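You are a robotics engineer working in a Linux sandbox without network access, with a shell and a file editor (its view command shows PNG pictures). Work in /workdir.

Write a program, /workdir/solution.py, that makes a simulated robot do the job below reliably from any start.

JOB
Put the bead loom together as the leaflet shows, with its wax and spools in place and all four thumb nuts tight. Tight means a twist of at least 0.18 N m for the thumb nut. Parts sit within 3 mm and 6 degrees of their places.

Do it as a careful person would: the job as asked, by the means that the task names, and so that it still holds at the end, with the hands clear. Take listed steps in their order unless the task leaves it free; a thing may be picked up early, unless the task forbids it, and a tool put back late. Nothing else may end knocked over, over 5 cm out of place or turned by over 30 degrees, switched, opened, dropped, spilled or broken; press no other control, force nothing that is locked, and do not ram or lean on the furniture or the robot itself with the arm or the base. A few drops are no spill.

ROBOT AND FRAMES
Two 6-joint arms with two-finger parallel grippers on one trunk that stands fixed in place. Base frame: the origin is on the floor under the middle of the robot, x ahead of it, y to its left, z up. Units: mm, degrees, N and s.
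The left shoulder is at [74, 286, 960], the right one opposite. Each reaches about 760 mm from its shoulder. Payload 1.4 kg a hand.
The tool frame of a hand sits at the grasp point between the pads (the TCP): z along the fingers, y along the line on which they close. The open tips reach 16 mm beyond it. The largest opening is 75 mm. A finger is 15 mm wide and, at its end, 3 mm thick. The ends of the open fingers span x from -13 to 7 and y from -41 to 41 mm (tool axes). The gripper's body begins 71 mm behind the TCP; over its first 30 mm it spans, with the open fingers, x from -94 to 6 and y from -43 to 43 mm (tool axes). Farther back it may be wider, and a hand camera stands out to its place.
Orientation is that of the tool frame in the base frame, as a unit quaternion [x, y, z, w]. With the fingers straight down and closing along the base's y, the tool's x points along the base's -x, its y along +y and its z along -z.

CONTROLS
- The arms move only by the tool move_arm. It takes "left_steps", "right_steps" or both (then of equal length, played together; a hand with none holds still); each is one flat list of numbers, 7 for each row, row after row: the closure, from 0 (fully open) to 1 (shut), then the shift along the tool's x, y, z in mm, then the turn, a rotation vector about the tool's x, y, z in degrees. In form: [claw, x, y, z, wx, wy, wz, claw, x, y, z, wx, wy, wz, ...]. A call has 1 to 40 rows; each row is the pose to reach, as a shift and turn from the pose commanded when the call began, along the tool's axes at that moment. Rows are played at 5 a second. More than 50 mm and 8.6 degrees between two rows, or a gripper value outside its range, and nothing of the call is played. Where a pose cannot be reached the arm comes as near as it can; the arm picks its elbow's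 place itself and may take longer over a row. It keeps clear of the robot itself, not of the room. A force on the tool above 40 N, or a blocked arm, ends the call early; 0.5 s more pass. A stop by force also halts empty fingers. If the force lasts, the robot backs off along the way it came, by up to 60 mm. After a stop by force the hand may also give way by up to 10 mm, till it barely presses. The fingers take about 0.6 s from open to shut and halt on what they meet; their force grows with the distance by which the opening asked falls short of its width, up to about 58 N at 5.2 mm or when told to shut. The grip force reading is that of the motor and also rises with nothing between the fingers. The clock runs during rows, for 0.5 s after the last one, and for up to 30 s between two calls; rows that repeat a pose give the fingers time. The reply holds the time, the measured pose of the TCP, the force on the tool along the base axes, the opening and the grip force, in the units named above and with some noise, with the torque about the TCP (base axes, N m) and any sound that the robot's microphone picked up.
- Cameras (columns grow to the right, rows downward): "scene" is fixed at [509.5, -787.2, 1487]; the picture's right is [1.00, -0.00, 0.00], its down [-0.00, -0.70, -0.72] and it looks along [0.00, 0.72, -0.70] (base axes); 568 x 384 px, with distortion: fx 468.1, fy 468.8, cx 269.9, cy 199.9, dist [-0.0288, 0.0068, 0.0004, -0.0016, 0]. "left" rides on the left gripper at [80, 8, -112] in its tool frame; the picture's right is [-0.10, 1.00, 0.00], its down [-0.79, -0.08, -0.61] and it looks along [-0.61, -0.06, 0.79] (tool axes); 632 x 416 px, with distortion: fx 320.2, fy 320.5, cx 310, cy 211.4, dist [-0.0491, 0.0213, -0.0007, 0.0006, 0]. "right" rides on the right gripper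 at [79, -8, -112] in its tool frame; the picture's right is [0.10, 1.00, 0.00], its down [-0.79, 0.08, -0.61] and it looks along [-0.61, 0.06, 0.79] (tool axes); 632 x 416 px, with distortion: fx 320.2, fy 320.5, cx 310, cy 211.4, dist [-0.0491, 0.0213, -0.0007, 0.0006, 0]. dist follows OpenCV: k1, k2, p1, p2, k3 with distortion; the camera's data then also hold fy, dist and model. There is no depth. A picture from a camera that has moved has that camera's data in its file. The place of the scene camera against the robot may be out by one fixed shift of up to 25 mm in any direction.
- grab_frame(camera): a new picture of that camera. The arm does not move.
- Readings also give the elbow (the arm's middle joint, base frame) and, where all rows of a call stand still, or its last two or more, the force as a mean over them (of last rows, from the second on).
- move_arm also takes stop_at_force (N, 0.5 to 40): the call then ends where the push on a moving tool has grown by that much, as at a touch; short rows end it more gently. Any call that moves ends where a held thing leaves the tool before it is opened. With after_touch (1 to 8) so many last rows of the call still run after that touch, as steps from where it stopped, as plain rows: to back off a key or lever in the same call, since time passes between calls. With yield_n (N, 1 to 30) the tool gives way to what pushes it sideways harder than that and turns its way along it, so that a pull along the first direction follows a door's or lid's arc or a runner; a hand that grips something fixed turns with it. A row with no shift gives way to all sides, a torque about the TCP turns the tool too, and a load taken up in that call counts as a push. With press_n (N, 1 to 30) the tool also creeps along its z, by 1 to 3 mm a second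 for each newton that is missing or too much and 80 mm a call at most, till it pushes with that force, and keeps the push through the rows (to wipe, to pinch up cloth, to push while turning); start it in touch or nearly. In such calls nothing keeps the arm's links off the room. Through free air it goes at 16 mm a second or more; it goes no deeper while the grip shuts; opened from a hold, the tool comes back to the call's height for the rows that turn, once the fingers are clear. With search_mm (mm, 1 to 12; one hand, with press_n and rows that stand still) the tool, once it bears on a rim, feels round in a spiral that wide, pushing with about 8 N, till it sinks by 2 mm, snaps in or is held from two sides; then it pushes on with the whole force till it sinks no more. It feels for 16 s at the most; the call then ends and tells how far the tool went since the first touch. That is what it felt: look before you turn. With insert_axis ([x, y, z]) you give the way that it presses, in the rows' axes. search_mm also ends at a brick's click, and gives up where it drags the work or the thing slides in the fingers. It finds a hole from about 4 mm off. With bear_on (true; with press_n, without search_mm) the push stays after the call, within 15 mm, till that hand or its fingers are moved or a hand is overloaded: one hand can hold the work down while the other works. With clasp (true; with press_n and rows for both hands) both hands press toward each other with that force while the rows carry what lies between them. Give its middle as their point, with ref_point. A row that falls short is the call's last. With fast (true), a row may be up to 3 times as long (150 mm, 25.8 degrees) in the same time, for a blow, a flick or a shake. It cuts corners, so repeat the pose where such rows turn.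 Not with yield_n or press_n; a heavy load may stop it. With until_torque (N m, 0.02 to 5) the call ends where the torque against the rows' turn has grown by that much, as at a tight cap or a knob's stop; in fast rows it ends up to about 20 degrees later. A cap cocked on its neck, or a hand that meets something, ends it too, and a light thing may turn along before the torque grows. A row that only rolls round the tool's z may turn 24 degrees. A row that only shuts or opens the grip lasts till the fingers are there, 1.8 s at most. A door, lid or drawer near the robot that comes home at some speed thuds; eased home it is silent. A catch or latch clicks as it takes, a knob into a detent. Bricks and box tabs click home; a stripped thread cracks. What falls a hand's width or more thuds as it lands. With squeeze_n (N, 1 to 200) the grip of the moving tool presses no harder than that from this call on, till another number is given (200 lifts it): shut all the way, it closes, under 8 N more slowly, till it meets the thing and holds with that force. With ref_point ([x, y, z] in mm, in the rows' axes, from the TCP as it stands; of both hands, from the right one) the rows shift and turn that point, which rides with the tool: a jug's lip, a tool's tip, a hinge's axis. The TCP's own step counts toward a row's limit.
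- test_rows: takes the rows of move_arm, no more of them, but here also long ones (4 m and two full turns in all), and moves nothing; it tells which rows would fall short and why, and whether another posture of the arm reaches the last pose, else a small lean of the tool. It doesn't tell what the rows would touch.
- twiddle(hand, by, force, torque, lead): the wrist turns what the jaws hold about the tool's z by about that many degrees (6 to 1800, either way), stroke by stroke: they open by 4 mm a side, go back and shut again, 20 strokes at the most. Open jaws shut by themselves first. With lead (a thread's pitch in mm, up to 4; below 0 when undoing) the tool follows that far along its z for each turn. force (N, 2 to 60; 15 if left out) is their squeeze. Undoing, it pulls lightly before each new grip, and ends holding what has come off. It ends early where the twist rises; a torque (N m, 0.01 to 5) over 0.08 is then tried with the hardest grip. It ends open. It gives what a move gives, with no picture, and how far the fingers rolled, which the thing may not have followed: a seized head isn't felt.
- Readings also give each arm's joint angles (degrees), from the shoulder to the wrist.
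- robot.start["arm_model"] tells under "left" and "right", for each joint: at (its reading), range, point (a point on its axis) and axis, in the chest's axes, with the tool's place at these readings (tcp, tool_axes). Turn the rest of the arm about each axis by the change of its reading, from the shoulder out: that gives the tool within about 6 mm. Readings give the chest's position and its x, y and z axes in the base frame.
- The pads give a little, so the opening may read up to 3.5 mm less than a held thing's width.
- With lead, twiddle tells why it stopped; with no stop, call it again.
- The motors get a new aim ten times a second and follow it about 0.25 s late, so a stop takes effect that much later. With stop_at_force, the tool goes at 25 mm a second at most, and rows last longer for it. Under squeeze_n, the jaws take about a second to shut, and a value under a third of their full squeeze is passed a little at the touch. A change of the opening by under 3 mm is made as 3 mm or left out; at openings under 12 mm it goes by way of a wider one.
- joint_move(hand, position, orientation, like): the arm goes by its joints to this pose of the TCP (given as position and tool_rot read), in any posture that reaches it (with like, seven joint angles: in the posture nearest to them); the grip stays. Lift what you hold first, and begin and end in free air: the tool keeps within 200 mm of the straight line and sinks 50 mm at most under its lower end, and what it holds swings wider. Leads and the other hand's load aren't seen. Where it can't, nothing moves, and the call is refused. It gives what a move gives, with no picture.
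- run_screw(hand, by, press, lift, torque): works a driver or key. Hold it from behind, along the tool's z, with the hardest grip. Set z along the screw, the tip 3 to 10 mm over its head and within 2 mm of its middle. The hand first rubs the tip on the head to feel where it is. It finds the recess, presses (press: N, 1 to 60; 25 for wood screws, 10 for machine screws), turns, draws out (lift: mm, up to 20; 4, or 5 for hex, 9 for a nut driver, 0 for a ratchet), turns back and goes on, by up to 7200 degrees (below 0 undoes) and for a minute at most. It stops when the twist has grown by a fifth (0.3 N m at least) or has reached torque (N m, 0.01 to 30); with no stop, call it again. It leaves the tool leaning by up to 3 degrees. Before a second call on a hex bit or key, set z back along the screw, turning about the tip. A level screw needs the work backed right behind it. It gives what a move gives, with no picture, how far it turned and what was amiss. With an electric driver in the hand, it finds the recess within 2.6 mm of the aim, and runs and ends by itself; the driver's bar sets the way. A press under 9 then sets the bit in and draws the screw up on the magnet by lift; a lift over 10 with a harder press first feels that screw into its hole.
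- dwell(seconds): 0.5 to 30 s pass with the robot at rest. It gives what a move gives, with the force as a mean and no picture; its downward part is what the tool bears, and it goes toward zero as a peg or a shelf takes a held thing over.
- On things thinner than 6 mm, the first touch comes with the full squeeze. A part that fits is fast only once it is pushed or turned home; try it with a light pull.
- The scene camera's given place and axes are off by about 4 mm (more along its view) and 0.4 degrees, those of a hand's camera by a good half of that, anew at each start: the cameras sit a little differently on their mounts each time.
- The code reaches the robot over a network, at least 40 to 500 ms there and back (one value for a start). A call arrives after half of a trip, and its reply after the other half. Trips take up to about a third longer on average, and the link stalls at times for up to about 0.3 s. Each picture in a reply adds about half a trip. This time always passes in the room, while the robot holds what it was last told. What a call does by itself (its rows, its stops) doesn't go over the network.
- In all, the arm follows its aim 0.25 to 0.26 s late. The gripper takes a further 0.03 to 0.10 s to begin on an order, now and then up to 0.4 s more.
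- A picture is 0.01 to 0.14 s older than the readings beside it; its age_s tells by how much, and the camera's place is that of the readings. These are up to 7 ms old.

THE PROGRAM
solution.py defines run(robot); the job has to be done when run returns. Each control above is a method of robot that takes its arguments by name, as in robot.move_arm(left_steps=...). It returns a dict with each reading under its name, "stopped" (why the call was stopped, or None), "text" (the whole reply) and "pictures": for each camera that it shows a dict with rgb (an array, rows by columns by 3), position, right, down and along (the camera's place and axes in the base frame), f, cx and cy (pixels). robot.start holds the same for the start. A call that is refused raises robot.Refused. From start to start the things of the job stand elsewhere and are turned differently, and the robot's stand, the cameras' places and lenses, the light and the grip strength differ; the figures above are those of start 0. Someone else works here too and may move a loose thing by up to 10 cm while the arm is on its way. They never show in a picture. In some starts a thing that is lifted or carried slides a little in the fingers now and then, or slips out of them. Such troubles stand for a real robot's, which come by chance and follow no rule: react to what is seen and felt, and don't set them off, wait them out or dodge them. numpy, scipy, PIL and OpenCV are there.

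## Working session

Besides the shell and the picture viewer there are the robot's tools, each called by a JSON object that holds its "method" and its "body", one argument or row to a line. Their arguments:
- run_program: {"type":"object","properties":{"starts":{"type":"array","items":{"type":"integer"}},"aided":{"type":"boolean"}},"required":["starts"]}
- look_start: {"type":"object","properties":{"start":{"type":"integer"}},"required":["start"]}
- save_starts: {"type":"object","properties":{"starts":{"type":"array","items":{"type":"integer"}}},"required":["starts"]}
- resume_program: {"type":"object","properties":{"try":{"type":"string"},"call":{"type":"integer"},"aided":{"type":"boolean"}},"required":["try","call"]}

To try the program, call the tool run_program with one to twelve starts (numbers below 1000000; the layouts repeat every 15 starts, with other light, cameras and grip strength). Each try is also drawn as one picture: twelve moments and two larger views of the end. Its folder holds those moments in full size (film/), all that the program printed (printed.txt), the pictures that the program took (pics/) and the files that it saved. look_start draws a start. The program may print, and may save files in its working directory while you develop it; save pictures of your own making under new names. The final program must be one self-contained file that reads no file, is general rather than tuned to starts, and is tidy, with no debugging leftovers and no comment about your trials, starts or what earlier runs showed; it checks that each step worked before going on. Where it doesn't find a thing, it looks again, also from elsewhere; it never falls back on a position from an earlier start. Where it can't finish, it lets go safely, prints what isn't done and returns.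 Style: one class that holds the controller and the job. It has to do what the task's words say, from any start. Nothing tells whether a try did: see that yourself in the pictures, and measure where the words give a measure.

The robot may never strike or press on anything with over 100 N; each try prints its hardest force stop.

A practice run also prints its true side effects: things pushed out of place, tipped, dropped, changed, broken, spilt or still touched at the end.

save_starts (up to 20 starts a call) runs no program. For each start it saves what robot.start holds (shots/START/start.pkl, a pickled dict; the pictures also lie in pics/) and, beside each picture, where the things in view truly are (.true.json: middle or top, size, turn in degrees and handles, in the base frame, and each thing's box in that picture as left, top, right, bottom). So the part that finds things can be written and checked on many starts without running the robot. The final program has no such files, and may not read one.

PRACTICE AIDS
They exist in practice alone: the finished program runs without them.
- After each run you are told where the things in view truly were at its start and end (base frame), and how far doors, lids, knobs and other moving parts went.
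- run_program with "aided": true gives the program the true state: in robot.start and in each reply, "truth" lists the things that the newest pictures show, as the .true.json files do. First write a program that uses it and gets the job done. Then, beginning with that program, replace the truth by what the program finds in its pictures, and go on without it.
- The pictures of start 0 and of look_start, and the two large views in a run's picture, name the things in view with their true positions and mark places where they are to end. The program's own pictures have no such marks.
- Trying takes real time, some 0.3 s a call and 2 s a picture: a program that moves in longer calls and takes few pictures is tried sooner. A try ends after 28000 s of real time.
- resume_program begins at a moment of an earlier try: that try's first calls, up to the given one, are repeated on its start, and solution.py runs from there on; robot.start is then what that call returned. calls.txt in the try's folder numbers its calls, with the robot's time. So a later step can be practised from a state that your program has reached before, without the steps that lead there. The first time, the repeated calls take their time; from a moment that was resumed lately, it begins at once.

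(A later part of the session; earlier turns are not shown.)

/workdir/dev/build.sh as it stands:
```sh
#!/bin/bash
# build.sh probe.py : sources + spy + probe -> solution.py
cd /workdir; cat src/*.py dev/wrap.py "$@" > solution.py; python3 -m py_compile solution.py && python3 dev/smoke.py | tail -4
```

```bash
cd /workdir; cat dev/show.py dev/c1.py; grep -h -E "DROPPED|NOTE|left the tool" runs/042_start*/trace.txt runs/041_start*/trace.txt | cut -c1-170
```

```text
"""show.py run call[,call..] [scale] [crop x0,y0,x1,y1] : pictures with the beliefs after each look"""
from lib import *
import os
def load_run(run):
    d=[x for x in sorted(glob.glob('/workdir/runs/*')) if os.path.basename(x).startswith(run)][0]
    log,bel=pickle.loads(b''.join(open(f,'rb').read() for f in sorted(glob.glob(d+'/log.pkl*'))))
    first=open((glob.glob(d+'/trace.txt')+[d+'/printed.txt'])[0]).read()
    import re
    m=re.search(r'RESUMED (\d+)',first); n0=int(m.group(1)) if m else 0
    return d,log,bel,n0
def picture(log,i,cam=None):
    name,k,r=log[i]; p=dict(r['pictures'][cam or k['camera']])
    if np.asarray(p['rgb']).ndim<3: p['rgb']=cv2.imdecode(p['rgb'],1)
    return p
def mod(k): return SHAPES[k] if isinstance(k,str) else [m for m in FALLEN[k[0]] if m.fall==k[1]][0]
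def drawn(log,bel,i,k=2,draw=True):
    cam,C,parts=bel[i]; view=read_picture(picture(log,i,cam))
    im=cv2.resize(view.rgb[:,:,::-1],None,fx=k,fy=k,interpolation=cv2.INTER_CUBIC); back=inverse(C); S=[(mod(p[0]),back@p[1]) for p in parts]
    for kind,P,seen,sup in parts if draw else []:
        _,px,_=visible_edges(view,mod(kind),back@P,S,5.0)
        for u in px: cv2.circle(im,tuple(np.round(((u+.5)*k-.5)*16).astype(int)),18,(0,255,0) if seen else (255,0,255),-1,cv2.LINE_AA,4)
        if len(px): cv2.putText(im,str(kind)+(' %.2f'%sup if sup else ''),tuple(np.maximum(px.min(0)*k,12).astype(int)),0,.5,(0,0,0),1,cv2.LINE_AA)
    return im
if __name__=='__main__':
    d,log,bel,n0=load_run(sys.argv[1]); ims=[]
    k=float(sys.argv[3]) if len(sys.argv)>3 else 1.4
    for c in sys.argv[2].split(','):
        raw=c.endswith('r'); c=int(c.rstrip('r')); i=min(bel,key=lambda j:abs(j-(c-n0)+.1)); im=drawn(log,bel,i,k,not raw)
        if len(sys.argv)>4: x0,y0,x1,y1=[int(k*int(v)) for v in sys.argv[4].split(',')]; im=im[y0:y1,x0:x1].copy()
        cv2.putText(im,str(i+n0),(5,im.shape[0]-8),0,.7,(0,255,255),2); ims.append(im)
    sheet(ims,2 if len(ims)<=4 else 3)
"""c1.py RUN kind call,call : the best candidate of each lie"""
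from show import *
import lib,re
def world_at(d,log,n0,i):
    cks=sorted(int(re.findall(r'ck_(\d+)',f)[0]) for f in glob.glob(d+'/ck_*.pkl'))
    ck=max(c for c in cks if c<=i+n0); w=pickle.load(open(f'{d}/ck_{ck}.pkl','rb'))['world']
    j=max(j for j in range(i+1) if 'left_position' in log[j][2]); note_readings(w,log[j][2])
    return w
def overlap(view,model,placed):
    cov=silhouette(view,[carry(placed,h) for h in model.hulls]); r=int(6*view.focal[0]/placed[2,3])
    near=(cv2.dilate(cov,cv2.getStructuringElement(cv2.MORPH_ELLIPSE,(2*r+1,)*2))>0)&~view.blocked
    a,b=cov[near],1-view.colours['table'][near]
    return np.minimum(a,b).sum()/np.maximum(a,b).sum()
if __name__=='__main__':
  d,log,bel,n0=load_run(sys.argv[1]); kind=sys.argv[2]
  for c in sys.argv[3].split(','):
    c,*lab=c.split(':'); i=min(bel,key=lambda j:abs(j-(int(c)-n0)+.1)); w=world_at(d,log,n0,i); cam=bel[i][0]
    at=[p[1] for p in bel[i][2] if (p[0]==kind or p[0][0]==kind) and p[2]][0]
    for p in w.parts:
        if p.kind==kind: lose(w,p)
    view=prepare(w,picture(log,i,cam),cam); follow_parts(w,view); out=[]
    for m in [SHAPES[kind],*FALLEN[kind]]:
        fs=[f for f in candidates(w,view,m,np.zeros_like(view.blocked)) if np.linalg.norm((f.place-at)[:2,3])<40]
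        if not fs: out.append(f'{m.fall}: -'); continue
        for f in fs: f.o=overlap(view,m,f.fit.pose); f.h=heading(camera_pose(w,cam)@f.fit.pose)
        f=max(fs,key=lambda f:f.fit.support+f.o); L=[f]
        g=[x for x in fs if abs(wrap(x.h-f.h))>90]
        if g: L.append(max(g,key=lambda f:f.fit.support+f.o))
        out.append(f'{m.fall}: '+' / '.join(f's{f.fit.support:.2f} n{f.fit.count} c{f.quality-f.fit.support:.2f} o{f.o:.2f} h{f.h:.0f}' for f in L))
    C=camera_pose(w,cam); v=C[:3,3]-at[:3,3]
    print(i+n0,lab,'d%.0f a%.0f'%(np.linalg.norm(v),np.degrees(np.arccos(unit(v)[2]))),' | '.join(out),flush=True)
[28 58s] DROPPED wax row 2 at [343. 158. 807.] in bed [ -11. -124.   67.] -> ([353.0, 144.0, 750.0], -118.0, 0)
[48 96s] DROPPED wax row 2 at [465. 137. 841.] in bed [ 10.  -1. 101.] -> ([401.0, 135.0, 768.0], -127.0, 0)
[119 275s] NOTE ABANDONED wax not found [([401.0, 135.0, 768.0], -127.0, 0)]
[132 303s] DROPPED spool row 3 at [384.  12. 862.] in bed [135. -85. 122.] -> ([387.0, -54.0, 754.0], -174.0, 90)
      [146] move_arm stopped in row 1 (right hand): the held thing left the tool; the commanded pose is now the measured one ['stopped in row 1 (right hand): the held thi
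[212 512s] DROPPED spool row 2 at [496. -89. 845.] in bed [236.  26. 105.] -> ([499.0, -83.0, 753.0], 106.0, 90)
[226 550s] NOTE ABANDONED spool budget [([499.0, -83.0, 753.0], 106.0, 90), ([322.0, -204.0, 760.0], 70.0, 180)]
[286 693s] DROPPED side row 3 at [648. 277. 886.] in bed [-128.  181.  147.] -> ([683.0, 269.0, 749.0], -93.0, 90)
[305 724s] NOTE ABANDONED side budget [([683.0, 269.0, 749.0], -93.0, 90), ([631.0, -14.0, 763.0], -94.0, 0)]
[28 52s] DROPPED wax row 1 at [ 432. -180.  838.] in bed [205. -61.  98.] -> ([429.0, -179.0, 756.0], 109.0, 90)
[75 131s] DROPPED wax row 10 at [473.  22. 863.] in bed [ 13.  16. 123.] -> ([503.0, -19.0, 774.0], -45.0, 90)
[148 301s] NOTE ABANDONED wax not found [([503.0, -19.0, 774.0], -45.0, 90)]
      [156] move_arm stopped in row 7 (right hand): the held thing left the tool; the commanded pose is now the measured one ['stopped in row 7 (right hand): the held thi
[223 506s] NOTE ABANDONED spool not found [([317.0, -130.0, 760.0], 138.0, 0)]
[235 530s] DROPPED side row 4 at [460.  25. 904.] in bed [  6.   4. 164.] -> ([569.0, 5.0, 749.0], 95.0, 90)
      [290] move_arm stopped in row 10 (right hand): the held thing left the tool; the commanded pose is now the measured one ['stopped in row 10 (right hand): the held t
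[306 699s] DROPPED side row 10 at [ 415. -285.  872.] in bed [304. -94. 132.] -> ([393.0, -330.0, 763.0], -39.0, 0)
      [1898] move_arm stopped in row 5 (left hand): the held thing left the tool; the commanded pose is now the measured one ['stopped in row 5 (left hand): the held thin
[1914 3544s] DROPPED roller row 7 at [413. 338. 898.] in bed [-115.  -54.  153.] -> ([411.0, 268.0, 761.0], 84.0, 126)
[1976 3681s] NOTE ABANDONED roller not found [([411.0, 268.0, 761.0], 84.0, 126), ([360.0, 247.0, 763.0], -97.0, 6)]
[2000 3739s] DROPPED comb row 5 at [581.  21. 822.] in bed [  80. -355.   70.] -> ([572.0, -49.0, 749.0], 78.0, 0)
[2038 3826s] DROPPED comb row 4 at [649.  36. 868.] in bed [ 147. -336.  116.] -> ([658.0, -3.0, 749.0], 85.0, 0)
[2084 4056s] NOTE ABANDONED comb budget [([564.0, -342.0, 749.0], -87.0, 0), ([450.0, 392.0, 817.0], 175.0, 3)]
[28 57s] DROPPED wax row 10 at [471.  92. 850.] in bed [ 49.  11. 110.] -> ([457.0, 37.0, 774.0], -121.0, 90)
[103 226s] NOTE ABANDONED wax not found []
[115 252s] DROPPED spool row 8 at [376. -13. 869.] in bed [154. -83. 128.] -> ([533.0, -106.0, 753.0], -106.0, 90)
[137 308s] NOTE ABANDONED spool budget [([533.0, -106.0, 753.0], -106.0, 90), ([403.0, -272.0, 760.0], -92.0, 0)]
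[152 343s] DROPPED side row 10 at [523. 192. 886.] in bed [-51.  63. 146.] -> ([548.0, 166.0, 765.0], -177.0, 90)
[220 497s] NOTE ABANDONED side not found [([548.0, 166.0, 765.0], -177.0, 90), ([648.0, -28.0, 763.0], -77.0, 0)]
[28 55s] DROPPED wax row 7 at [403.  37. 865.] in bed [149.  11. 125.] -> ([395.0, -22.0, 750.0], 51.0, 180)
[51 104s] DROPPED wax row 4 at [414.   2. 854.] in bed [184.  23. 115.] -> ([426.0, -59.0, 750.0], 32.0, 0)
[93 184s] DROPPED spool row 2 at [335. 196. 835.] in bed [ -5. -63.  95.] -> ([363.0, 143.0, 778.0], -64.0, 180)
[164 372s] NOTE ABANDONED spool not found [([363.0, 143.0, 778.0], -64.0, 180), ([439.0, -8.0, 760.0], 177.0, 0)]
[176 395s] DROPPED side row 9 at [434. 239. 876.] in bed [-55.  37. 136.] -> ([477.0, 237.0, 780.0], -169.0, 7)
[240 547s] NOTE ABANDONED side not found [([477.0, 237.0, 780.0], -169.0, 7), ([589.0, -3.0, 763.0], -79.0, 0)]
[28 47s] DROPPED wax row 10 at [478. -29. 857.] in bed [ 95. -15. 117.] -> ([665.0, -160.0, 750.0], -166.0, 0)
[49 78s] DROPPED wax row 4 at [ 657. -112.  869.] in bed [279.  59. 129.] -> ([714.0, -155.0, 750.0], 9.0, 180)
[97 156s] DROPPED spool row 11 at [457. -83. 857.] in bed [120. -65. 116.] -> ([542.0, -231.0, 753.0], -78.0, 90)
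[116 195s] NOTE ABANDONED spool budget [([542.0, -231.0, 753.0], -78.0, 90), ([530.0, -261.0, 760.0], -78.0, 0)]
[129 223s] DROPPED side row 6 at [417. 189. 865.] in bed [-104.   93.  125.] -> ([405.0, 243.0, 763.0], -61.0, 0)
[148 262s] DROPPED side row 6 at [458. 108. 861.] in bed [-17.  68. 121.] -> ([452.0, 174.0, 763.0], -55.0, 0)
[233 411s] DROPPED roller row 4 at [339. 134. 845.] in bed [-119.   -2.  105.] -> ([276.0, 134.0, 753.0], -46.0, 66)
[300 551s] NOTE ABANDONED roller not found []
[312 570s] DROPPED comb row 5 at [ 581. -179.  847.] in bed [274. -40. 107.] -> ([587.0, -255.0, 748.0], 164.0, 152)
[369 668s] DROPPED comb row 5 at [347. 376. 828.] in bed [-289.  169.   88.] -> ([321.0, 419.0, 749.0], -101.0, 0)
[435 770s] DROPPED nut row 5 at [426. -48. 856.] in bed [ 72. -62. 116.] -> ([381.0, -65.0, 750.0], 46.0, 47)
[507 918s] DROPPED nut row 5 at [369. -79. 838.] in bed [  55. -125.   98.] -> ([396.0, -45.0, 748.0], -69.0, 180)
[531 966s] DROPPED nut row 6 at [ 419. -122.  840.] in bed [ 121. -118.  100.] -> ([491.0, -129.0, 748.0], -99.0, 180)
[614 1129s] DROPPED nut row 4 at [378. 265. 865.] in bed [-189.  117.  125.] -> ([332.0, 301.0, 791.0], 84.0, 0)
[28 58s] DROPPED wax row 11 at [371.  11. 836.] in bed [-21. -39.  96.] -> ([269.0, 9.0, 750.0], 145.0, 180)
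[55 118s] DROPPED wax row 8 at [341. -18. 826.] in bed [  8. -69.  86.] -> ([275.0, -72.0, 756.0], 45.0, 90)
[131 268s] DROPPED spool row 5 at [ 331. -251.  830.] in bed [241. -77.  91.] -> ([283.0, -289.0, 828.0], 80.0, 1)
[147 298s] DROPPED spool row 3 at [ 390. -226.  823.] in bed [216. -19.  84.] -> ([246.0, -249.0, 760.0], 147.0, 0)
[231 449s] DROPPED side row 8 at [415. -46. 891.] in bed [ 36.   7. 151.] -> ([435.0, -117.0, 790.0], -85.0, 60)
[309 641s] NOTE ABANDONED side not found [([579.0, 248.0, 763.0], 59.0, 0), ([435.0, -117.0, 790.0], -85.0, 60)]
```

```bash
cd /workdir; cat dev/noturn.py dev/full.py; dev/build.sh dev/trace.py dev/noturn.py; df -h /workdir | tail -1; du -sh runs
```

```text
def main(robot): start_traced(robot,skip_turning=True).build()
def main(robot): start_traced(robot).build()
real time 5 cpu 7
smoke ok
/dev/vda        252G  5.5G   76G   7% /
3.8G	runs
```

{"method": "run_program", "body": {
  "starts": [42,43,44,45,46,47,48,49,50,51,52,53],
  "aided": true
}}

```text
start 42: the program ran to its end; ended at 1012 s after 511 calls; force stops 0; side effects: none; picture: runs/043_start42/film.png
truly, at the start (base frame, mm): loom bed middle [452.0, 73.0, 784.0], turned -91.0 degrees; thread wax middle [318.0, 72.0, 750.0], turned -132.0 degrees; warp spool middle [377.0, -181.0, 760.0], turned 79.0 degrees; loom side middle [632.0, 291.0, 763.0], turned 83.0 degrees; warp roller middle [479.0, 357.0, 763.0], turned -92.0 degrees; comb bar middle [409.0, -380.0, 749.0], turned 98.0 degrees; warp spool middle [308.0, -261.0, 760.0], turned -69.0 degrees; loom side middle [597.0, -27.0, 763.0], turned -101.0 degrees; warp roller middle [477.0, 297.0, 763.0], turned -92.0 degrees; comb bar middle [498.0, -235.0, 749.0],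 turned -128.0 degrees; thumb nut middle [295.0, -145.0, 748.0], turned 24.0 degrees; thumb nut middle [573.0, 161.0, 748.0], turned -103.0 degrees; thumb nut middle [335.0, 143.0, 748.0], turned -112.0 degrees; thumb nut middle [380.0, -267.0, 748.0], turned -118.0 degrees; roller rest middle [478.0, 328.0, 753.0], turned -92.0 degrees
truly, at the end (base frame, mm): loom bed middle [453.0, 72.0, 784.0], turned -91.0 degrees; thread wax middle [453.0, 72.0, 768.0], turned -138.0 degrees; warp spool middle [453.0, 121.0, 778.0], turned 117.0 degrees; loom side middle [503.0, 71.0, 781.0], turned -91.0 degrees; warp roller middle [452.0, -46.0, 789.0], turned -91.0 degrees; comb bar middle [451.0, -8.0, 813.0], turned 89.0 degrees; warp spool middle [453.0, 23.0, 778.0], turned 130.0 degrees; loom side middle [403.0, 72.0, 781.0], turned -91.0 degrees; warp roller middle [455.0, 189.0, 789.0], turned -91.0 degrees; comb bar middle [455.0, 153.0, 813.0], turned -91.0 degrees; thumb nut middle [402.0, -7.0, 830.0], turned -146.0 degrees; thumb nut middle [504.0, 152.0, 830.0], turned 12.0 degrees; thumb nut middle [404.0, 153.0, 830.0], turned -165.0 degrees; thumb nut middle [502.0, -8.0, 824.0], turned -50.0 degrees; roller rest middle [477.0, 327.0, 753.0], turned -92.0 degrees
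[86 184s]   LOWER FAILED
The loom is assembled.
real time 1273 cpu 123

start 43: the program ran to its end; ended at 652 s after 390 calls; force stops 0; side effects: none; picture: runs/043_start43/film.png
truly, at the start (base frame, mm): loom bed middle [360.0, -210.0, 784.0], turned -90.0 degrees; thread wax middle [258.0, -475.0, 750.0], turned 11.0 degrees; warp spool middle [385.0, -558.0, 760.0], turned -30.0 degrees; loom side middle [537.0, -26.0, 763.0], turned 91.0 degrees; warp roller middle [298.0, 121.0, 763.0], turned -100.0 degrees; comb bar middle [397.0, -447.0, 749.0], turned 64.0 degrees; warp spool middle [255.0, -571.0, 760.0], turned 71.0 degrees; loom side middle [520.0, -321.0, 763.0], turned -94.0 degrees; warp roller middle [287.0, 62.0, 763.0], turned -100.0 degrees; comb bar middle [485.0, -563.0, 749.0], turned 177.0 degrees; thumb nut middle [241.0, -224.0, 748.0], turned -4.0 degrees; thumb nut middle [209.0, -410.0, 748.0], turned 148.0 degrees; thumb nut middle [217.0, -278.0, 748.0], turned 119.0 degrees; thumb nut middle [241.0, -148.0, 748.0], turned -104.0 degrees; roller rest middle [293.0, 93.0, 753.0], turned -100.0 degrees
truly, at the end (base frame, mm): loom bed middle [360.0, -210.0, 784.0], turned -90.0 degrees; thread wax middle [359.0, -210.0, 768.0], turned 43.0 degrees; warp spool middle [360.0, -161.0, 778.0], turned -129.0 degrees; loom side middle [410.0, -211.0, 781.0], turned 90.0 degrees; warp roller middle [359.0, -93.0, 789.0], turned -90.0 degrees; comb bar middle [361.0, -290.0, 813.0], turned 90.0 degrees; warp spool middle [360.0, -259.0, 778.0], turned -79.0 degrees; loom side middle [310.0, -211.0, 781.0], turned 90.0 degrees; warp roller middle [361.0, -328.0, 789.0], turned -90.0 degrees; comb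 bar middle [361.0, -130.0, 813.0], turned -90.0 degrees; thumb nut middle [410.0, -290.0, 830.0], turned 40.0 degrees; thumb nut middle [310.0, -290.0, 830.0], turned 28.0 degrees; thumb nut middle [310.0, -130.0, 830.0], turned 52.0 degrees; thumb nut middle [410.0, -130.0, 830.0], turned -74.0 degrees; roller rest middle [292.0, 91.0, 753.0], turned -101.0 degrees
[57 101s]   LOWER FAILED
The loom is assembled.
real time 826 cpu 113

start 44: the program ran to its end; ended at 1001 s after 538 calls; force stops 0; side effects: none; picture: runs/043_start44/film.png
truly, at the start (base frame, mm): loom bed middle [455.0, 70.0, 784.0], turned -81.0 degrees; thread wax middle [551.0, -235.0, 750.0], turned 178.0 degrees; warp spool middle [357.0, -370.0, 760.0], turned -14.0 degrees; loom side middle [667.0, 314.0, 763.0], turned -95.0 degrees; warp roller middle [465.0, 362.0, 763.0], turned -92.0 degrees; comb bar middle [485.0, -183.0, 749.0], turned -93.0 degrees; warp spool middle [359.0, -283.0, 760.0], turned 103.0 degrees; loom side middle [645.0, -144.0, 763.0], turned -99.0 degrees; warp roller middle [464.0, 302.0, 763.0], turned -92.0 degrees; comb bar middle [550.0, -355.0, 749.0], turned 88.0 degrees; thumb nut middle [649.0, 30.0, 748.0], turned 119.0 degrees; thumb nut middle [310.0, 95.0, 748.0], turned -70.0 degrees; thumb nut middle [321.0, -184.0, 748.0], turned -107.0 degrees; thumb nut middle [307.0, -75.0, 748.0], turned -114.0 degrees; roller rest middle [464.0, 333.0, 753.0], turned -92.0 degrees
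truly, at the end (base frame, mm): loom bed middle [455.0, 69.0, 784.0], turned -81.0 degrees; thread wax middle [455.0, 68.0, 768.0], turned -155.0 degrees; warp spool middle [464.0, 21.0, 778.0], turned -134.0 degrees; loom side middle [506.0, 77.0, 781.0], turned 99.0 degrees; warp roller middle [475.0, -48.0, 789.0], turned -81.0 degrees; comb bar middle [469.0, -10.0, 813.0], turned -80.0 degrees; warp spool middle [447.0, 118.0, 778.0], turned 86.0 degrees; loom side middle [407.0, 60.0, 781.0], turned -80.0 degrees; warp roller middle [437.0, 184.0, 789.0], turned -81.0 degrees; comb bar middle [443.0, 149.0, 813.0], turned 99.0 degrees; thumb nut middle [518.0, -2.0, 824.0], turned 110.0 degrees; thumb nut middle [492.0, 156.0, 830.0], turned 64.0 degrees; thumb nut middle [419.0, -18.0, 830.0], turned 2.0 degrees; thumb nut middle [393.0, 140.0, 830.0], turned 20.0 degrees; roller rest middle [464.0, 332.0, 753.0], turned -92.0 degrees
[319] move_arm stopped in row 6 (left hand): the held thing left the tool; the commanded pose is now the measured one ['stopped in row 6 (left hand): 
Setback: the arm was stopped.
The loom is assembled.
real time 1281 cpu 136

start 45: the program ran to its end; ended at 1145 s after 524 calls; force stops 0; side effects: none; picture: runs/043_start45/film.png
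truly, at the start (base frame, mm): loom bed middle [443.0, -31.0, 784.0], turned -47.0 degrees; thread wax middle [547.0, -338.0, 750.0], turned -150.0 degrees; warp spool middle [621.0, -196.0, 760.0], turned -11.0 degrees; loom side middle [507.0, 104.0, 763.0], turned 126.0 degrees; warp roller middle [222.0, 193.0, 763.0], turned -70.0 degrees; comb bar middle [729.0, -364.0, 749.0], turned -179.0 degrees; warp spool middle [603.0, -286.0, 760.0], turned -105.0 degrees; loom side middle [540.0, 189.0, 763.0], turned -46.0 degrees; warp roller middle [243.0, 136.0, 763.0], turned -70.0 degrees; comb bar middle [671.0, -89.0, 749.0], turned -132.0 degrees; thumb nut middle [299.0, -42.0, 748.0], turned -47.0 degrees; thumb nut middle [310.0, -118.0, 748.0], turned 111.0 degrees; thumb nut middle [448.0, -235.0, 748.0], turned 70.0 degrees; thumb nut middle [760.0, -183.0, 748.0], turned -40.0 degrees; roller rest middle [232.0, 165.0, 753.0], turned -70.0 degrees; leaflet middle [686.0, 236.0, 873.0], turned -48.0 degrees
truly, at the end (base frame, mm): loom bed middle [442.0, -31.0, 784.0], turned -48.0 degrees; thread wax middle [441.0, -31.0, 768.0], turned -113.0 degrees; warp spool middle [474.0, -67.0, 778.0], turned 13.0 degrees; loom side middle [405.0, -66.0, 781.0], turned 132.0 degrees; warp roller middle [361.0, 54.0, 789.0], turned -47.0 degrees; comb bar middle [496.0, -91.0, 813.0], turned -47.0 degrees; warp spool middle [409.0, 5.0, 778.0], turned -69.0 degrees; loom side middle [479.0, 2.0, 781.0], turned -48.0 degrees; warp roller middle [522.0, -118.0, 789.0], turned -47.0 degrees; comb bar middle [388.0, 28.0, 813.0], turned -48.0 degrees; thumb nut middle [425.0, 61.0, 830.0], turned -98.0 degrees; thumb nut middle [351.0, -6.0, 830.0], turned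 78.0 degrees; thumb nut middle [459.0, -124.0, 830.0], turned -168.0 degrees; thumb nut middle [533.0, -57.0, 824.0], turned -50.0 degrees; sealed bead pot middle [389.0, 615.0, 779.0], turned -45.0 degrees; sealed bead pot middle [460.0, 559.0, 779.0], turned -45.0 degrees
[390 856s]   LOWER FAILED
[401 877s]   LOWER FAILED
The loom is assembled.
real time 1458 cpu 146

start 46: the program ran to its end; ended at 764 s after 389 calls; force stops 0; side effects: none; picture: runs/043_start46/film.png
truly, at the start (base frame, mm): loom bed middle [460.0, 240.0, 784.0], turned -90.0 degrees; thread wax middle [546.0, 45.0, 750.0], turned -18.0 degrees; warp spool middle [334.0, 98.0, 760.0], turned -72.0 degrees; loom side middle [652.0, 281.0, 763.0], turned 102.0 degrees; warp roller middle [379.0, 563.0, 763.0], turned -78.0 degrees; comb bar middle [425.0, -4.0, 749.0], turned 158.0 degrees; warp spool middle [397.0, -113.0, 760.0], turned -139.0 degrees; loom side middle [620.0, -57.0, 763.0], turned 91.0 degrees; warp roller middle [391.0, 504.0, 763.0], turned -78.0 degrees; comb bar middle [468.0, -208.0, 749.0], turned 103.0 degrees; thumb nut middle [313.0, 378.0, 748.0], turned 86.0 degrees; thumb nut middle [300.0, 285.0, 748.0], turned -147.0 degrees; thumb nut middle [317.0, 232.0, 748.0], turned -59.0 degrees; thumb nut middle [308.0, -18.0, 748.0], turned -84.0 degrees; roller rest middle [385.0, 534.0, 753.0], turned -78.0 degrees
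truly, at the end (base frame, mm): loom bed middle [460.0, 240.0, 784.0], turned -90.0 degrees; thread wax middle [459.0, 240.0, 768.0], turned 1.0 degrees; warp spool middle [460.0, 289.0, 778.0], turned 163.0 degrees; loom side middle [510.0, 240.0, 781.0], turned 90.0 degrees; warp roller middle [460.0, 122.0, 789.0], turned -90.0 degrees; comb bar middle [460.0, 321.0, 813.0], turned -90.0 degrees; loom side middle [410.0, 240.0, 781.0], turned 90.0 degrees; warp roller middle [461.0, 358.0, 789.0], turned -90.0 degrees; comb bar middle [459.0, 160.0, 813.0], turned 90.0 degrees; thumb nut middle [510.0, 160.0, 830.0], turned 58.0 degrees; thumb nut middle [510.0, 320.0, 830.0], turned -51.0 degrees; thumb nut middle [410.0, 320.0, 830.0], turned 91.0 degrees; roller rest middle [385.0, 532.0, 753.0], turned -78.0 degrees
The loom is assembled.
real time 895 cpu 107

start 47: the program ran to its end; ended at 1007 s after 565 calls; force stops 0; side effects: none; picture: runs/043_start47/film.png
truly, at the start (base frame, mm): loom bed middle [453.0, -17.0, 784.0], turned -41.0 degrees; thread wax middle [652.0, -390.0, 750.0], turned 45.0 degrees; warp spool middle [653.0, -100.0, 760.0], turned -63.0 degrees; loom side middle [560.0, 146.0, 763.0], turned 139.0 degrees; warp roller middle [266.0, 207.0, 763.0], turned -39.0 degrees; comb bar middle [706.0, -283.0, 749.0], turned -24.0 degrees; warp spool middle [571.0, -333.0, 760.0], turned 131.0 degrees; loom side middle [620.0, 7.0, 763.0], turned -44.0 degrees; warp roller middle [313.0, 170.0, 763.0], turned -39.0 degrees; comb bar middle [675.0, -223.0, 749.0], turned -45.0 degrees; thumb nut middle [515.0, -228.0, 748.0], turned 165.0 degrees; thumb nut middle [563.0, -256.0, 748.0], turned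 -68.0 degrees; thumb nut middle [471.0, 145.0, 748.0], turned 71.0 degrees; thumb nut middle [634.0, -342.0, 748.0], turned 143.0 degrees; roller rest middle [289.0, 189.0, 753.0], turned -39.0 degrees
truly, at the end (base frame, mm): loom bed middle [453.0, -17.0, 784.0], turned -42.0 degrees; thread wax middle [452.0, -17.0, 768.0], turned 99.0 degrees; warp spool middle [489.0, -49.0, 778.0], turned -69.0 degrees; loom side middle [421.0, -55.0, 781.0], turned 139.0 degrees; warp roller middle [365.0, 60.0, 789.0], turned -41.0 degrees; comb bar middle [513.0, -71.0, 813.0], turned -41.0 degrees; warp spool middle [416.0, 15.0, 778.0], turned 174.0 degrees; loom side middle [486.0, 20.0, 781.0], turned -41.0 degrees; warp roller middle [543.0, -95.0, 789.0], turned -41.0 degrees; comb bar middle [393.0, 37.0, 813.0], turned -41.0 degrees; thumb nut middle [360.0, -2.0, 830.0], turned 150.0 degrees; thumb nut middle [480.0, -108.0, 830.0], turned -121.0 degrees; thumb nut middle [426.0, 73.0, 830.0], turned -5.0 degrees; thumb nut middle [546.0, -33.0, 824.0], turned 147.0 degrees; sealed bead pot middle [389.0, 615.0, 779.0], turned -45.0 degrees; sealed bead pot middle [460.0, 559.0, 779.0], turned -45.0 degrees
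[250 469s]   LOWER FAILED
The loom is assembled.
real time 1273 cpu 143

start 48: the program ran to its end; ended at 978 s after 551 calls; force stops 0; side effects: none; picture: runs/043_start48/film.png
truly, at the start (base frame, mm): loom bed middle [462.0, 23.0, 784.0], turned 132.0 degrees; thread wax middle [494.0, -273.0, 750.0], turned -11.0 degrees; warp spool middle [313.0, -128.0, 760.0], turned 122.0 degrees; loom side middle [444.0, 218.0, 763.0], turned 144.0 degrees; warp roller middle [207.0, 233.0, 763.0], turned -57.0 degrees; comb bar middle [593.0, -210.0, 749.0], turned -35.0 degrees; warp spool middle [720.0, -207.0, 760.0], turned 71.0 degrees; loom side middle [660.0, -16.0, 763.0], turned -44.0 degrees; warp roller middle [240.0, 183.0, 763.0], turned -57.0 degrees; comb bar middle [651.0, -415.0, 749.0], turned -120.0 degrees; thumb nut middle [293.0, 16.0, 748.0], turned 124.0 degrees; thumb nut middle [287.0, -76.0, 748.0], turned 44.0 degrees; thumb nut middle [337.0, -21.0, 748.0], turned 59.0 degrees; thumb nut middle [373.0, -59.0, 748.0], turned 96.0 degrees; roller rest middle [223.0, 209.0, 753.0], turned -57.0 degrees; leaflet middle [677.0, 254.0, 873.0], turned -54.0 degrees
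truly, at the end (base frame, mm): loom bed middle [462.0, 25.0, 784.0], turned 132.0 degrees; thread wax middle [462.0, 25.0, 768.0], turned 25.0 degrees; warp spool middle [429.0, 62.0, 778.0], turned 146.0 degrees; loom side middle [426.0, -9.0, 781.0], turned 132.0 degrees; warp roller middle [542.0, -63.0, 789.0], turned -48.0 degrees; comb bar middle [516.0, -35.0, 813.0], turned -48.0 degrees; warp spool middle [494.0, -12.0, 778.0], turned 70.0 degrees; loom side middle [500.0, 57.0, 781.0], turned -48.0 degrees; warp roller middle [384.0, 111.0, 789.0], turned -48.0 degrees; comb bar middle [409.0, 85.0, 813.0], turned -48.0 degrees; thumb nut middle [446.0, 118.0, 830.0], turned -129.0 degrees; thumb nut middle [478.0, -68.0, 830.0], turned 11.0 degrees; thumb nut middle [371.0, 51.0, 830.0], turned 10.0 degrees; thumb nut middle [553.0, -1.0, 824.0], turned 82.0 degrees; sealed bead pot middle [353.0, 651.0, 779.0], turned -45.0 degrees; sealed bead pot middle [424.0, 594.0, 779.0], turned -45.0 degrees
Setback: the comb isn't where it was.
The loom is assembled.
real time 1263 cpu 136

start 49: the program ran to its end; ended at 950 s after 532 calls; force stops 0; side effects: none; picture: runs/043_start49/film.png
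truly, at the start (base frame, mm): loom bed middle [404.0, -9.0, 784.0], turned 128.0 degrees; thread wax middle [570.0, -300.0, 750.0], turned 127.0 degrees; warp spool middle [615.0, -386.0, 760.0], turned -62.0 degrees; loom side middle [410.0, 271.0, 763.0], turned 125.0 degrees; warp roller middle [242.0, 235.0, 763.0], turned -37.0 degrees; comb bar middle [614.0, -227.0, 749.0], turned -153.0 degrees; warp spool middle [520.0, -247.0, 760.0], turned -127.0 degrees; loom side middle [664.0, -8.0, 763.0], turned -48.0 degrees; warp roller middle [290.0, 199.0, 763.0], turned -37.0 degrees; comb bar middle [657.0, -134.0, 749.0], turned 49.0 degrees; thumb nut middle [406.0, -214.0, 748.0], turned -85.0 degrees; thumb nut middle [292.0, -82.0, 748.0], turned -37.0 degrees; thumb nut middle [508.0, 108.0, 748.0], turned 175.0 degrees; thumb nut middle [679.0, -303.0, 748.0], turned -132.0 degrees; roller rest middle [265.0, 217.0, 753.0], turned -37.0 degrees
truly, at the end (base frame, mm): loom bed middle [404.0, -10.0, 784.0], turned 128.0 degrees; thread wax middle [404.0, -10.0, 768.0], turned 171.0 degrees; warp spool middle [374.0, 29.0, 778.0], turned -6.0 degrees; loom side middle [364.0, -41.0, 781.0], turned 128.0 degrees; warp roller middle [330.0, 81.0, 789.0], turned -52.0 degrees; comb bar middle [453.0, -73.0, 813.0], turned -53.0 degrees; warp spool middle [434.0, -48.0, 778.0], turned 84.0 degrees; loom side middle [444.0, 21.0, 781.0], turned -52.0 degrees; warp roller middle [477.0, -103.0, 789.0], turned -52.0 degrees; comb bar middle [355.0, 54.0, 813.0], turned 128.0 degrees; thumb nut middle [315.0, 22.0, 830.0], turned -120.0 degrees; thumb nut middle [414.0, -103.0, 830.0], turned 106.0 degrees; thumb nut middle [394.0, 84.0, 830.0], turned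 -65.0 degrees; thumb nut middle [493.0, -42.0, 824.0], turned -133.0 degrees; roller rest middle [265.0, 218.0, 753.0], turned -37.0 degrees
[397 730s]   LOWER FAILED
[408 746s]   LOWER FAILED
The loom is assembled.
real time 1215 cpu 141

start 50: the program ran to its end; ended at 938 s after 527 calls; force stops 0; side effects: none; picture: runs/043_start50/film.png
truly, at the start (base frame, mm): loom bed middle [470.0, -134.0, 784.0], turned -102.0 degrees; thread wax middle [608.0, -461.0, 750.0], turned -80.0 degrees; warp spool middle [348.0, -485.0, 760.0], turned 162.0 degrees; loom side middle [617.0, -28.0, 763.0], turned -87.0 degrees; warp roller middle [469.0, 175.0, 763.0], turned -87.0 degrees; comb bar middle [401.0, -360.0, 749.0], turned 109.0 degrees; warp spool middle [534.0, -550.0, 760.0], turned 95.0 degrees; loom side middle [655.0, -377.0, 763.0], turned 16.0 degrees; warp roller middle [472.0, 115.0, 763.0], turned -87.0 degrees; comb bar middle [425.0, -574.0, 749.0], turned -85.0 degrees; thumb nut middle [299.0, -40.0, 748.0], turned 18.0 degrees; thumb nut middle [308.0, -311.0, 748.0], turned -92.0 degrees; thumb nut middle [328.0, -423.0, 748.0], turned 82.0 degrees; thumb nut middle [316.0, -134.0, 748.0], turned 73.0 degrees; roller rest middle [470.0, 146.0, 753.0], turned -87.0 degrees
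truly, at the end (base frame, mm): loom bed middle [469.0, -134.0, 784.0], turned -102.0 degrees; thread wax middle [469.0, -133.0, 768.0], turned -50.0 degrees; warp spool middle [459.0, -182.0, 778.0], turned -148.0 degrees; loom side middle [518.0, -145.0, 781.0], turned -102.0 degrees; warp roller middle [495.0, -19.0, 789.0], turned -102.0 degrees; comb bar middle [453.0, -212.0, 813.0], turned 78.0 degrees; warp spool middle [479.0, -86.0, 778.0], turned 149.0 degrees; loom side middle [421.0, -124.0, 781.0], turned 78.0 degrees; warp roller middle [444.0, -250.0, 789.0], turned -102.0 degrees; comb bar middle [487.0, -55.0, 813.0], turned -102.0 degrees; thumb nut middle [535.0, -66.0, 824.0], turned -64.0 degrees; thumb nut middle [437.0, -45.0, 830.0], turned -148.0 degrees; thumb nut middle [501.0, -222.0, 830.0], turned 46.0 degrees; thumb nut middle [403.0, -201.0, 830.0], turned -175.0 degrees; roller rest middle [470.0, 142.0, 753.0], turned -87.0 degrees
The loom is assembled.
real time 1191 cpu 139

start 51: the program ran to its end; ended at 966 s after 553 calls; force stops 0; side effects: none; picture: runs/043_start51/film.png
truly, at the start (base frame, mm): loom bed middle [465.0, 147.0, 784.0], turned 90.0 degrees; thread wax middle [299.0, 181.0, 750.0], turned -136.0 degrees; warp spool middle [443.0, -202.0, 760.0], turned -39.0 degrees; loom side middle [633.0, 282.0, 763.0], turned -104.0 degrees; warp roller middle [477.0, 470.0, 763.0], turned -89.0 degrees; comb bar middle [450.0, -86.0, 749.0], turned -47.0 degrees; warp spool middle [336.0, -8.0, 760.0], turned -2.0 degrees; loom side middle [631.0, -14.0, 763.0], turned -94.0 degrees; warp roller middle [478.0, 410.0, 763.0], turned -89.0 degrees; comb bar middle [545.0, -173.0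, 749.0], turned -16.0 degrees; thumb nut middle [264.0, -12.0, 748.0], turned 54.0 degrees; thumb nut middle [305.0, -77.0, 748.0], turned 151.0 degrees; thumb nut middle [299.0, 275.0, 748.0], turned 69.0 degrees; thumb nut middle [412.0, -276.0, 748.0], turned -105.0 degrees; roller rest middle [478.0, 441.0, 753.0], turned -89.0 degrees
truly, at the end (base frame, mm): loom bed middle [465.0, 147.0, 784.0], turned 90.0 degrees; loom side middle [515.0, 148.0, 781.0], turned 90.0 degrees; warp roller middle [466.0, 29.0, 789.0], turned -90.0 degrees; comb bar middle [466.0, 227.0, 813.0], turned -90.0 degrees; warp spool middle [465.0, 197.0, 778.0], turned -142.0 degrees; loom side middle [415.0, 147.0, 781.0], turned -90.0 degrees; warp roller middle [465.0, 266.0, 789.0], turned -90.0 degrees; comb bar middle [465.0, 68.0, 813.0], turned -90.0 degrees; thumb nut middle [415.0, 227.0, 830.0], turned 155.0 degrees; thumb nut middle [515.0, 227.0, 830.0], turned 146.0 degrees; roller rest middle [477.0, 439.0, 753.0], turned -89.0 degrees
[57 104s]   LOWER FAILED
The loom is assembled.
real time 1210 cpu 146

start 52: the program ran to its end; ended at 874 s after 503 calls; force stops 0; side effects: none; picture: runs/043_start52/film.png
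truly, at the start (base frame, mm): loom bed middle [454.0, 33.0, 784.0], turned 100.0 degrees; thread wax middle [411.0, -185.0, 750.0], turned 174.0 degrees; warp spool middle [314.0, -256.0, 760.0], turned -179.0 degrees; loom side middle [642.0, 334.0, 763.0], turned -90.0 degrees; warp roller middle [387.0, 318.0, 763.0], turned -95.0 degrees; comb bar middle [564.0, -342.0, 749.0], turned -87.0 degrees; warp spool middle [317.0, -130.0, 760.0], turned 138.0 degrees; loom side middle [598.0, -15.0, 763.0], turned 84.0 degrees; warp roller middle [382.0, 258.0, 763.0], turned -95.0 degrees; comb bar middle [612.0, -242.0, 749.0], turned 50.0 degrees; thumb nut middle [320.0, 88.0, 748.0], turned 180.0 degrees; thumb nut middle [540.0, 326.0, 748.0], turned -146.0 degrees; thumb nut middle [390.0, -248.0, 748.0], turned -107.0 degrees; thumb nut middle [661.0, -105.0, 748.0], turned 55.0 degrees; roller rest middle [385.0, 288.0, 753.0], turned -95.0 degrees
truly, at the end (base frame, mm): loom bed middle [454.0, 32.0, 784.0], turned 100.0 degrees; thread wax middle [454.0, 33.0, 768.0], turned -158.0 degrees; warp spool middle [463.0, -16.0, 778.0], turned -90.0 degrees; loom side middle [504.0, 41.0, 781.0], turned 100.0 degrees; warp roller middle [475.0, -84.0, 789.0], turned -80.0 degrees; comb bar middle [468.0, -46.0, 813.0], turned -80.0 degrees; warp spool middle [446.0, 81.0, 778.0], turned -28.0 degrees; loom side middle [405.0, 23.0, 781.0], turned 100.0 degrees; warp roller middle [434.0, 149.0, 789.0], turned -80.0 degrees; comb bar middle [441.0, 112.0, 813.0], turned 100.0 degrees; thumb nut middle [391.0, 102.0, 830.0], turned -65.0 degrees; thumb nut middle [489.0, 120.0, 830.0], turned -28.0 degrees; thumb nut middle [419.0, -55.0, 830.0], turned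 -121.0 degrees; thumb nut middle [518.0, -37.0, 824.0], turned 47.0 degrees; roller rest middle [385.0, 288.0, 753.0], turned -95.0 degrees
The loom is assembled.
real time 1114 cpu 117

start 53: the program ran to its end; ended at 938 s after 482 calls; force stops 0; side effects: none; picture: runs/043_start53/film.png
truly, at the start (base frame, mm): loom bed middle [460.0, 140.0, 784.0], turned -90.0 degrees; thread wax middle [377.0, -82.0, 750.0], turned -137.0 degrees; warp spool middle [301.0, -131.0, 760.0], turned 90.0 degrees; loom side middle [653.0, 301.0, 763.0], turned -98.0 degrees; warp roller middle [424.0, 475.0, 763.0], turned -87.0 degrees; comb bar middle [501.0, -78.0, 749.0], turned 90.0 degrees; warp spool middle [403.0, -272.0, 760.0], turned -92.0 degrees; loom side middle [648.0, -28.0, 763.0], turned -77.0 degrees; warp roller middle [428.0, 415.0, 763.0], turned -87.0 degrees; comb bar middle [500.0, -163.0, 749.0], turned -109.0 degrees; thumb nut middle [537.0, 344.0, 748.0], turned 90.0 degrees; thumb nut middle [353.0, 169.0, 748.0], turned -51.0 degrees; thumb nut middle [313.0, -2.0, 748.0], turned -114.0 degrees; thumb nut middle [350.0, 53.0, 748.0], turned -33.0 degrees; roller rest middle [426.0, 445.0, 753.0], turned -87.0 degrees
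truly, at the end (base frame, mm): loom bed middle [460.0, 140.0, 784.0], turned -90.0 degrees; thread wax middle [459.0, 140.0, 768.0], turned -131.0 degrees; warp spool middle [460.0, 189.0, 778.0], turned -55.0 degrees; loom side middle [410.0, 140.0, 781.0], turned 90.0 degrees; warp roller middle [458.0, 22.0, 789.0], turned -90.0 degrees; comb bar middle [461.0, 220.0, 813.0], turned 90.0 degrees; warp spool middle [459.0, 91.0, 778.0], turned -111.0 degrees; loom side middle [510.0, 139.0, 781.0], turned -90.0 degrees; warp roller middle [460.0, 258.0, 789.0], turned -91.0 degrees; comb bar middle [460.0, 61.0, 813.0], turned -90.0 degrees; thumb nut middle [409.0, 60.0, 830.0], turned -173.0 degrees; thumb nut middle [510.0, 220.0, 830.0], turned -63.0 degrees; thumb nut middle [410.0, 220.0, 830.0], turned 27.0 degrees; thumb nut middle [509.0, 60.0, 824.0], turned -53.0 degrees; roller rest middle [425.0, 443.0, 753.0], turned -87.0 degrees
The loom is assembled.
real time 1131 cpu 120
```

```bash
cd /workdir; grep -A12 "left the tool" runs/043_start44/trace.txt | cut -c1-200; grep -B3 "left the tool" runs/043_start44/trace.txt | cut -c1-200; cat dev/s1.py dev/s2.py | head -60; grep -h "tightened" runs/043_start*/trace.txt | grep 824 | cut -c1-140
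```

```text
      [319] move_arm stopped in row 6 (left hand): the held thing left the tool; the commanded pose is now the measured one ['stopped in row 6 (left hand): the held thing left the tool; the commanded 
Setback: the arm was stopped.
[321 591s] CHECKPOINT nut
[321 591s] SEARCH nut [([649.0, 30.0, 748.0], 119.0, 0), ([492.0, 157.0, 830.0], 64.0, 0), ([419.0, -18.0, 830.0], 2.0, 0), ([307.0, -75.0, 749.0], -114.0, 0)]
[324 599s]   searched [(180, [321.0, -113.0, 740.0], 0, np.float64(0.74)), (0, [651.0, 30.0, 740.0], 0, None)] [([649.0, 30.0, 748.0], 119.0, 0), ([492.0, 157.0, 830.0], 64.0, 0), ([419.0, -18.0, 830.
[324 599s] CHECKPOINT nut
[324 599s] TAKE nut180 right cost 2.6 lean 28 grip [ 2.  0. 20.] askew  at [ 321. -113.  740.] -> SPOT  true ([307.0, -75.0, 749.0], -114.0, 0)
[330 614s]   reached in 2 bed59 nut75 err [-1.  -0.9 -0.6] elbow 115
[333 618s]     load 0.76/109* 0.76/110 0.78/107  in hand [ 0.6  0.   0.7  0.7 -0.3 -0. ] rel  bed 0.63 ([319.0, -115.0, 791.0], 153.0, 180)
[333 618s]   taken, width 26.1 ([319.0, -115.0, 791.0], 153.0, 180)
[333 618s] SET ASIDE right
[335 624s]     load 0.78/108* 0.79/109 0.78/110  in hand  rel [25.1  0.4  6.5] a0.4 bed 0.65 ([343.0, -79.0, 780.0], -16.0, 102)
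[337 628s]     load 0.79/108* 0.79/109 0.80/109  in hand  rel [10.1  2.2  2.7] a0.2 bed 0.65 ([341.0, -78.0, 764.0], -15.0, 102)
[311 570s] CHECKPOINT nut
[311 570s] TAKE nut left cost 1.1 lean 0 grip [-3.  0. 22.] askew  at [307. -75. 740.] -> seat [-80. -50.] true ([307.0, -75.0, 748.0], -114.0, 0)
[317 581s]   reached in 2 bed66 res80 nut66 err [-0.3 -1.2 -0. ] elbow 81
      [319] move_arm stopped in row 6 (left hand): the held thing left the tool; the commanded pose is now the measured one ['stopped in row 6 (left hand): the held thing left the tool; the commanded 
"""stall statistics of lowering"""
import glob,re,sys,collections
out=collections.defaultdict(list)
for f in sorted(glob.glob('/workdir/runs/*/trace.txt')):
    if f.split('/')[-2]<sys.argv[1]: continue
    kind=None; seq=[]
    for l in open(f):
        m=re.search(r'TAKE (\w+) \w+ cost \S+ lean (\d+)',l)
        if m: kind=m.group(1); lean=m.group(2)
        m=re.search(r'down shake (\S+) \[(.*?)\]',l)
        if m:
            s=float(m.group(1)); seq.append((0 if s==0 else round((s-.8)*8),float(m.group(2).split()[2])))
        if ('released' in l or 'FAILED' in l) and seq:
            k=max(s for s,h in seq); h=[h for s,h in seq if s==max(k-1,0)][-1]
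            out[kind].append(f'{k}'+(f'@{h:.0f}/l{lean}' if k>2 else '')+('F' if 'FAILED' in l else '')); seq=[]
for k,v in out.items(): print(k,' '.join(v))
"""slides in hand"""
import glob,re,sys,numpy as np
for f in sorted(glob.glob('/workdir/runs/*/trace.txt')):
    if f.split('/')[-2]<sys.argv[1]: continue
    out=[]
    for l in open(f):
        m=re.search(r'TAKE (\w+) \w+ cost \S+ lean (\d+)',l)
        if m: kind=m.group(1); lean=m.group(2); prev=np.zeros(6); n=0
        m=re.search(r'^\[(\d+) (\d+)s.*in hand \[(.*?)\]',l)
        if m:
            v=np.array(m.group(3).split(),float); d=v-prev; prev=v; n+=1
            if np.linalg.norm(d[:3])>2.6: out.append(f'{kind}/l{lean}/#{n}@{m.group(2)}s{d[[0,2,4]].round(1)}')
        if 'left the tool' in l: out.append(f'DROP {kind}')
        if re.search("Setback.*(where it was|elsewhere)",l): out.append('MOVED '+kind)
    print(f.split('/')[-2],' '.join(out))
[437 864s]   tightened 2244.0 ([502.0, -8.0, 824.0], -49.0, 0) PAST SEAT 26.0 bed [([452.0, 72.0, 784.0], -91.0, 0)]
[536 993s]   tightened 2248.0 ([518.0, -2.0, 824.0], 110.0, 0) PAST SEAT 23.0 bed [([455.0, 69.0, 784.0], -81.0, 0)]
[522 1136s]   tightened 2236.0 ([533.0, -57.0, 824.0], -50.0, 0) PAST SEAT 26.0 bed [([442.0, -31.0, 784.0], -48.0, 0)]
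[563 1000s]   tightened 2244.0 ([546.0, -33.0, 824.0], 147.0, 0) PAST SEAT 23.0 bed [([453.0, -17.0, 784.0], -42.0, 0)]
[549 970s]   tightened 2244.0 ([553.0, -1.0, 824.0], 82.0, 0) PAST SEAT 24.0 bed [([462.0, 25.0, 784.0], 132.0, 0)]
[530 943s]   tightened 2228.0 ([493.0, -42.0, 824.0], -133.0, 0) PAST SEAT 31.0 bed [([404.0, -10.0, 784.0], 128.0, 0)]
[525 931s]   tightened 2228.0 ([535.0, -66.0, 824.0], -64.0, 0) PAST SEAT 26.0 bed [([469.0, -134.0, 784.0], -102.0, 0)]
[440 772s]   tightened 2220.0 ([515.0, 67.0, 824.0], -150.0, 0) PAST SEAT 31.0 bed [([465.0, 147.0, 784.0], 90.0, 0)]
[501 866s]   tightened 2236.0 ([518.0, -37.0, 824.0], 47.0, 0) PAST SEAT 27.0 bed [([454.0, 32.0, 784.0], 100.0, 0)]
[373 722s]   tightened 2228.0 ([510.0, 60.0, 824.0], -53.0, 0) PAST SEAT 24.0 bed [([460.0, 140.0, 784.0], -90.0, 0)]
```

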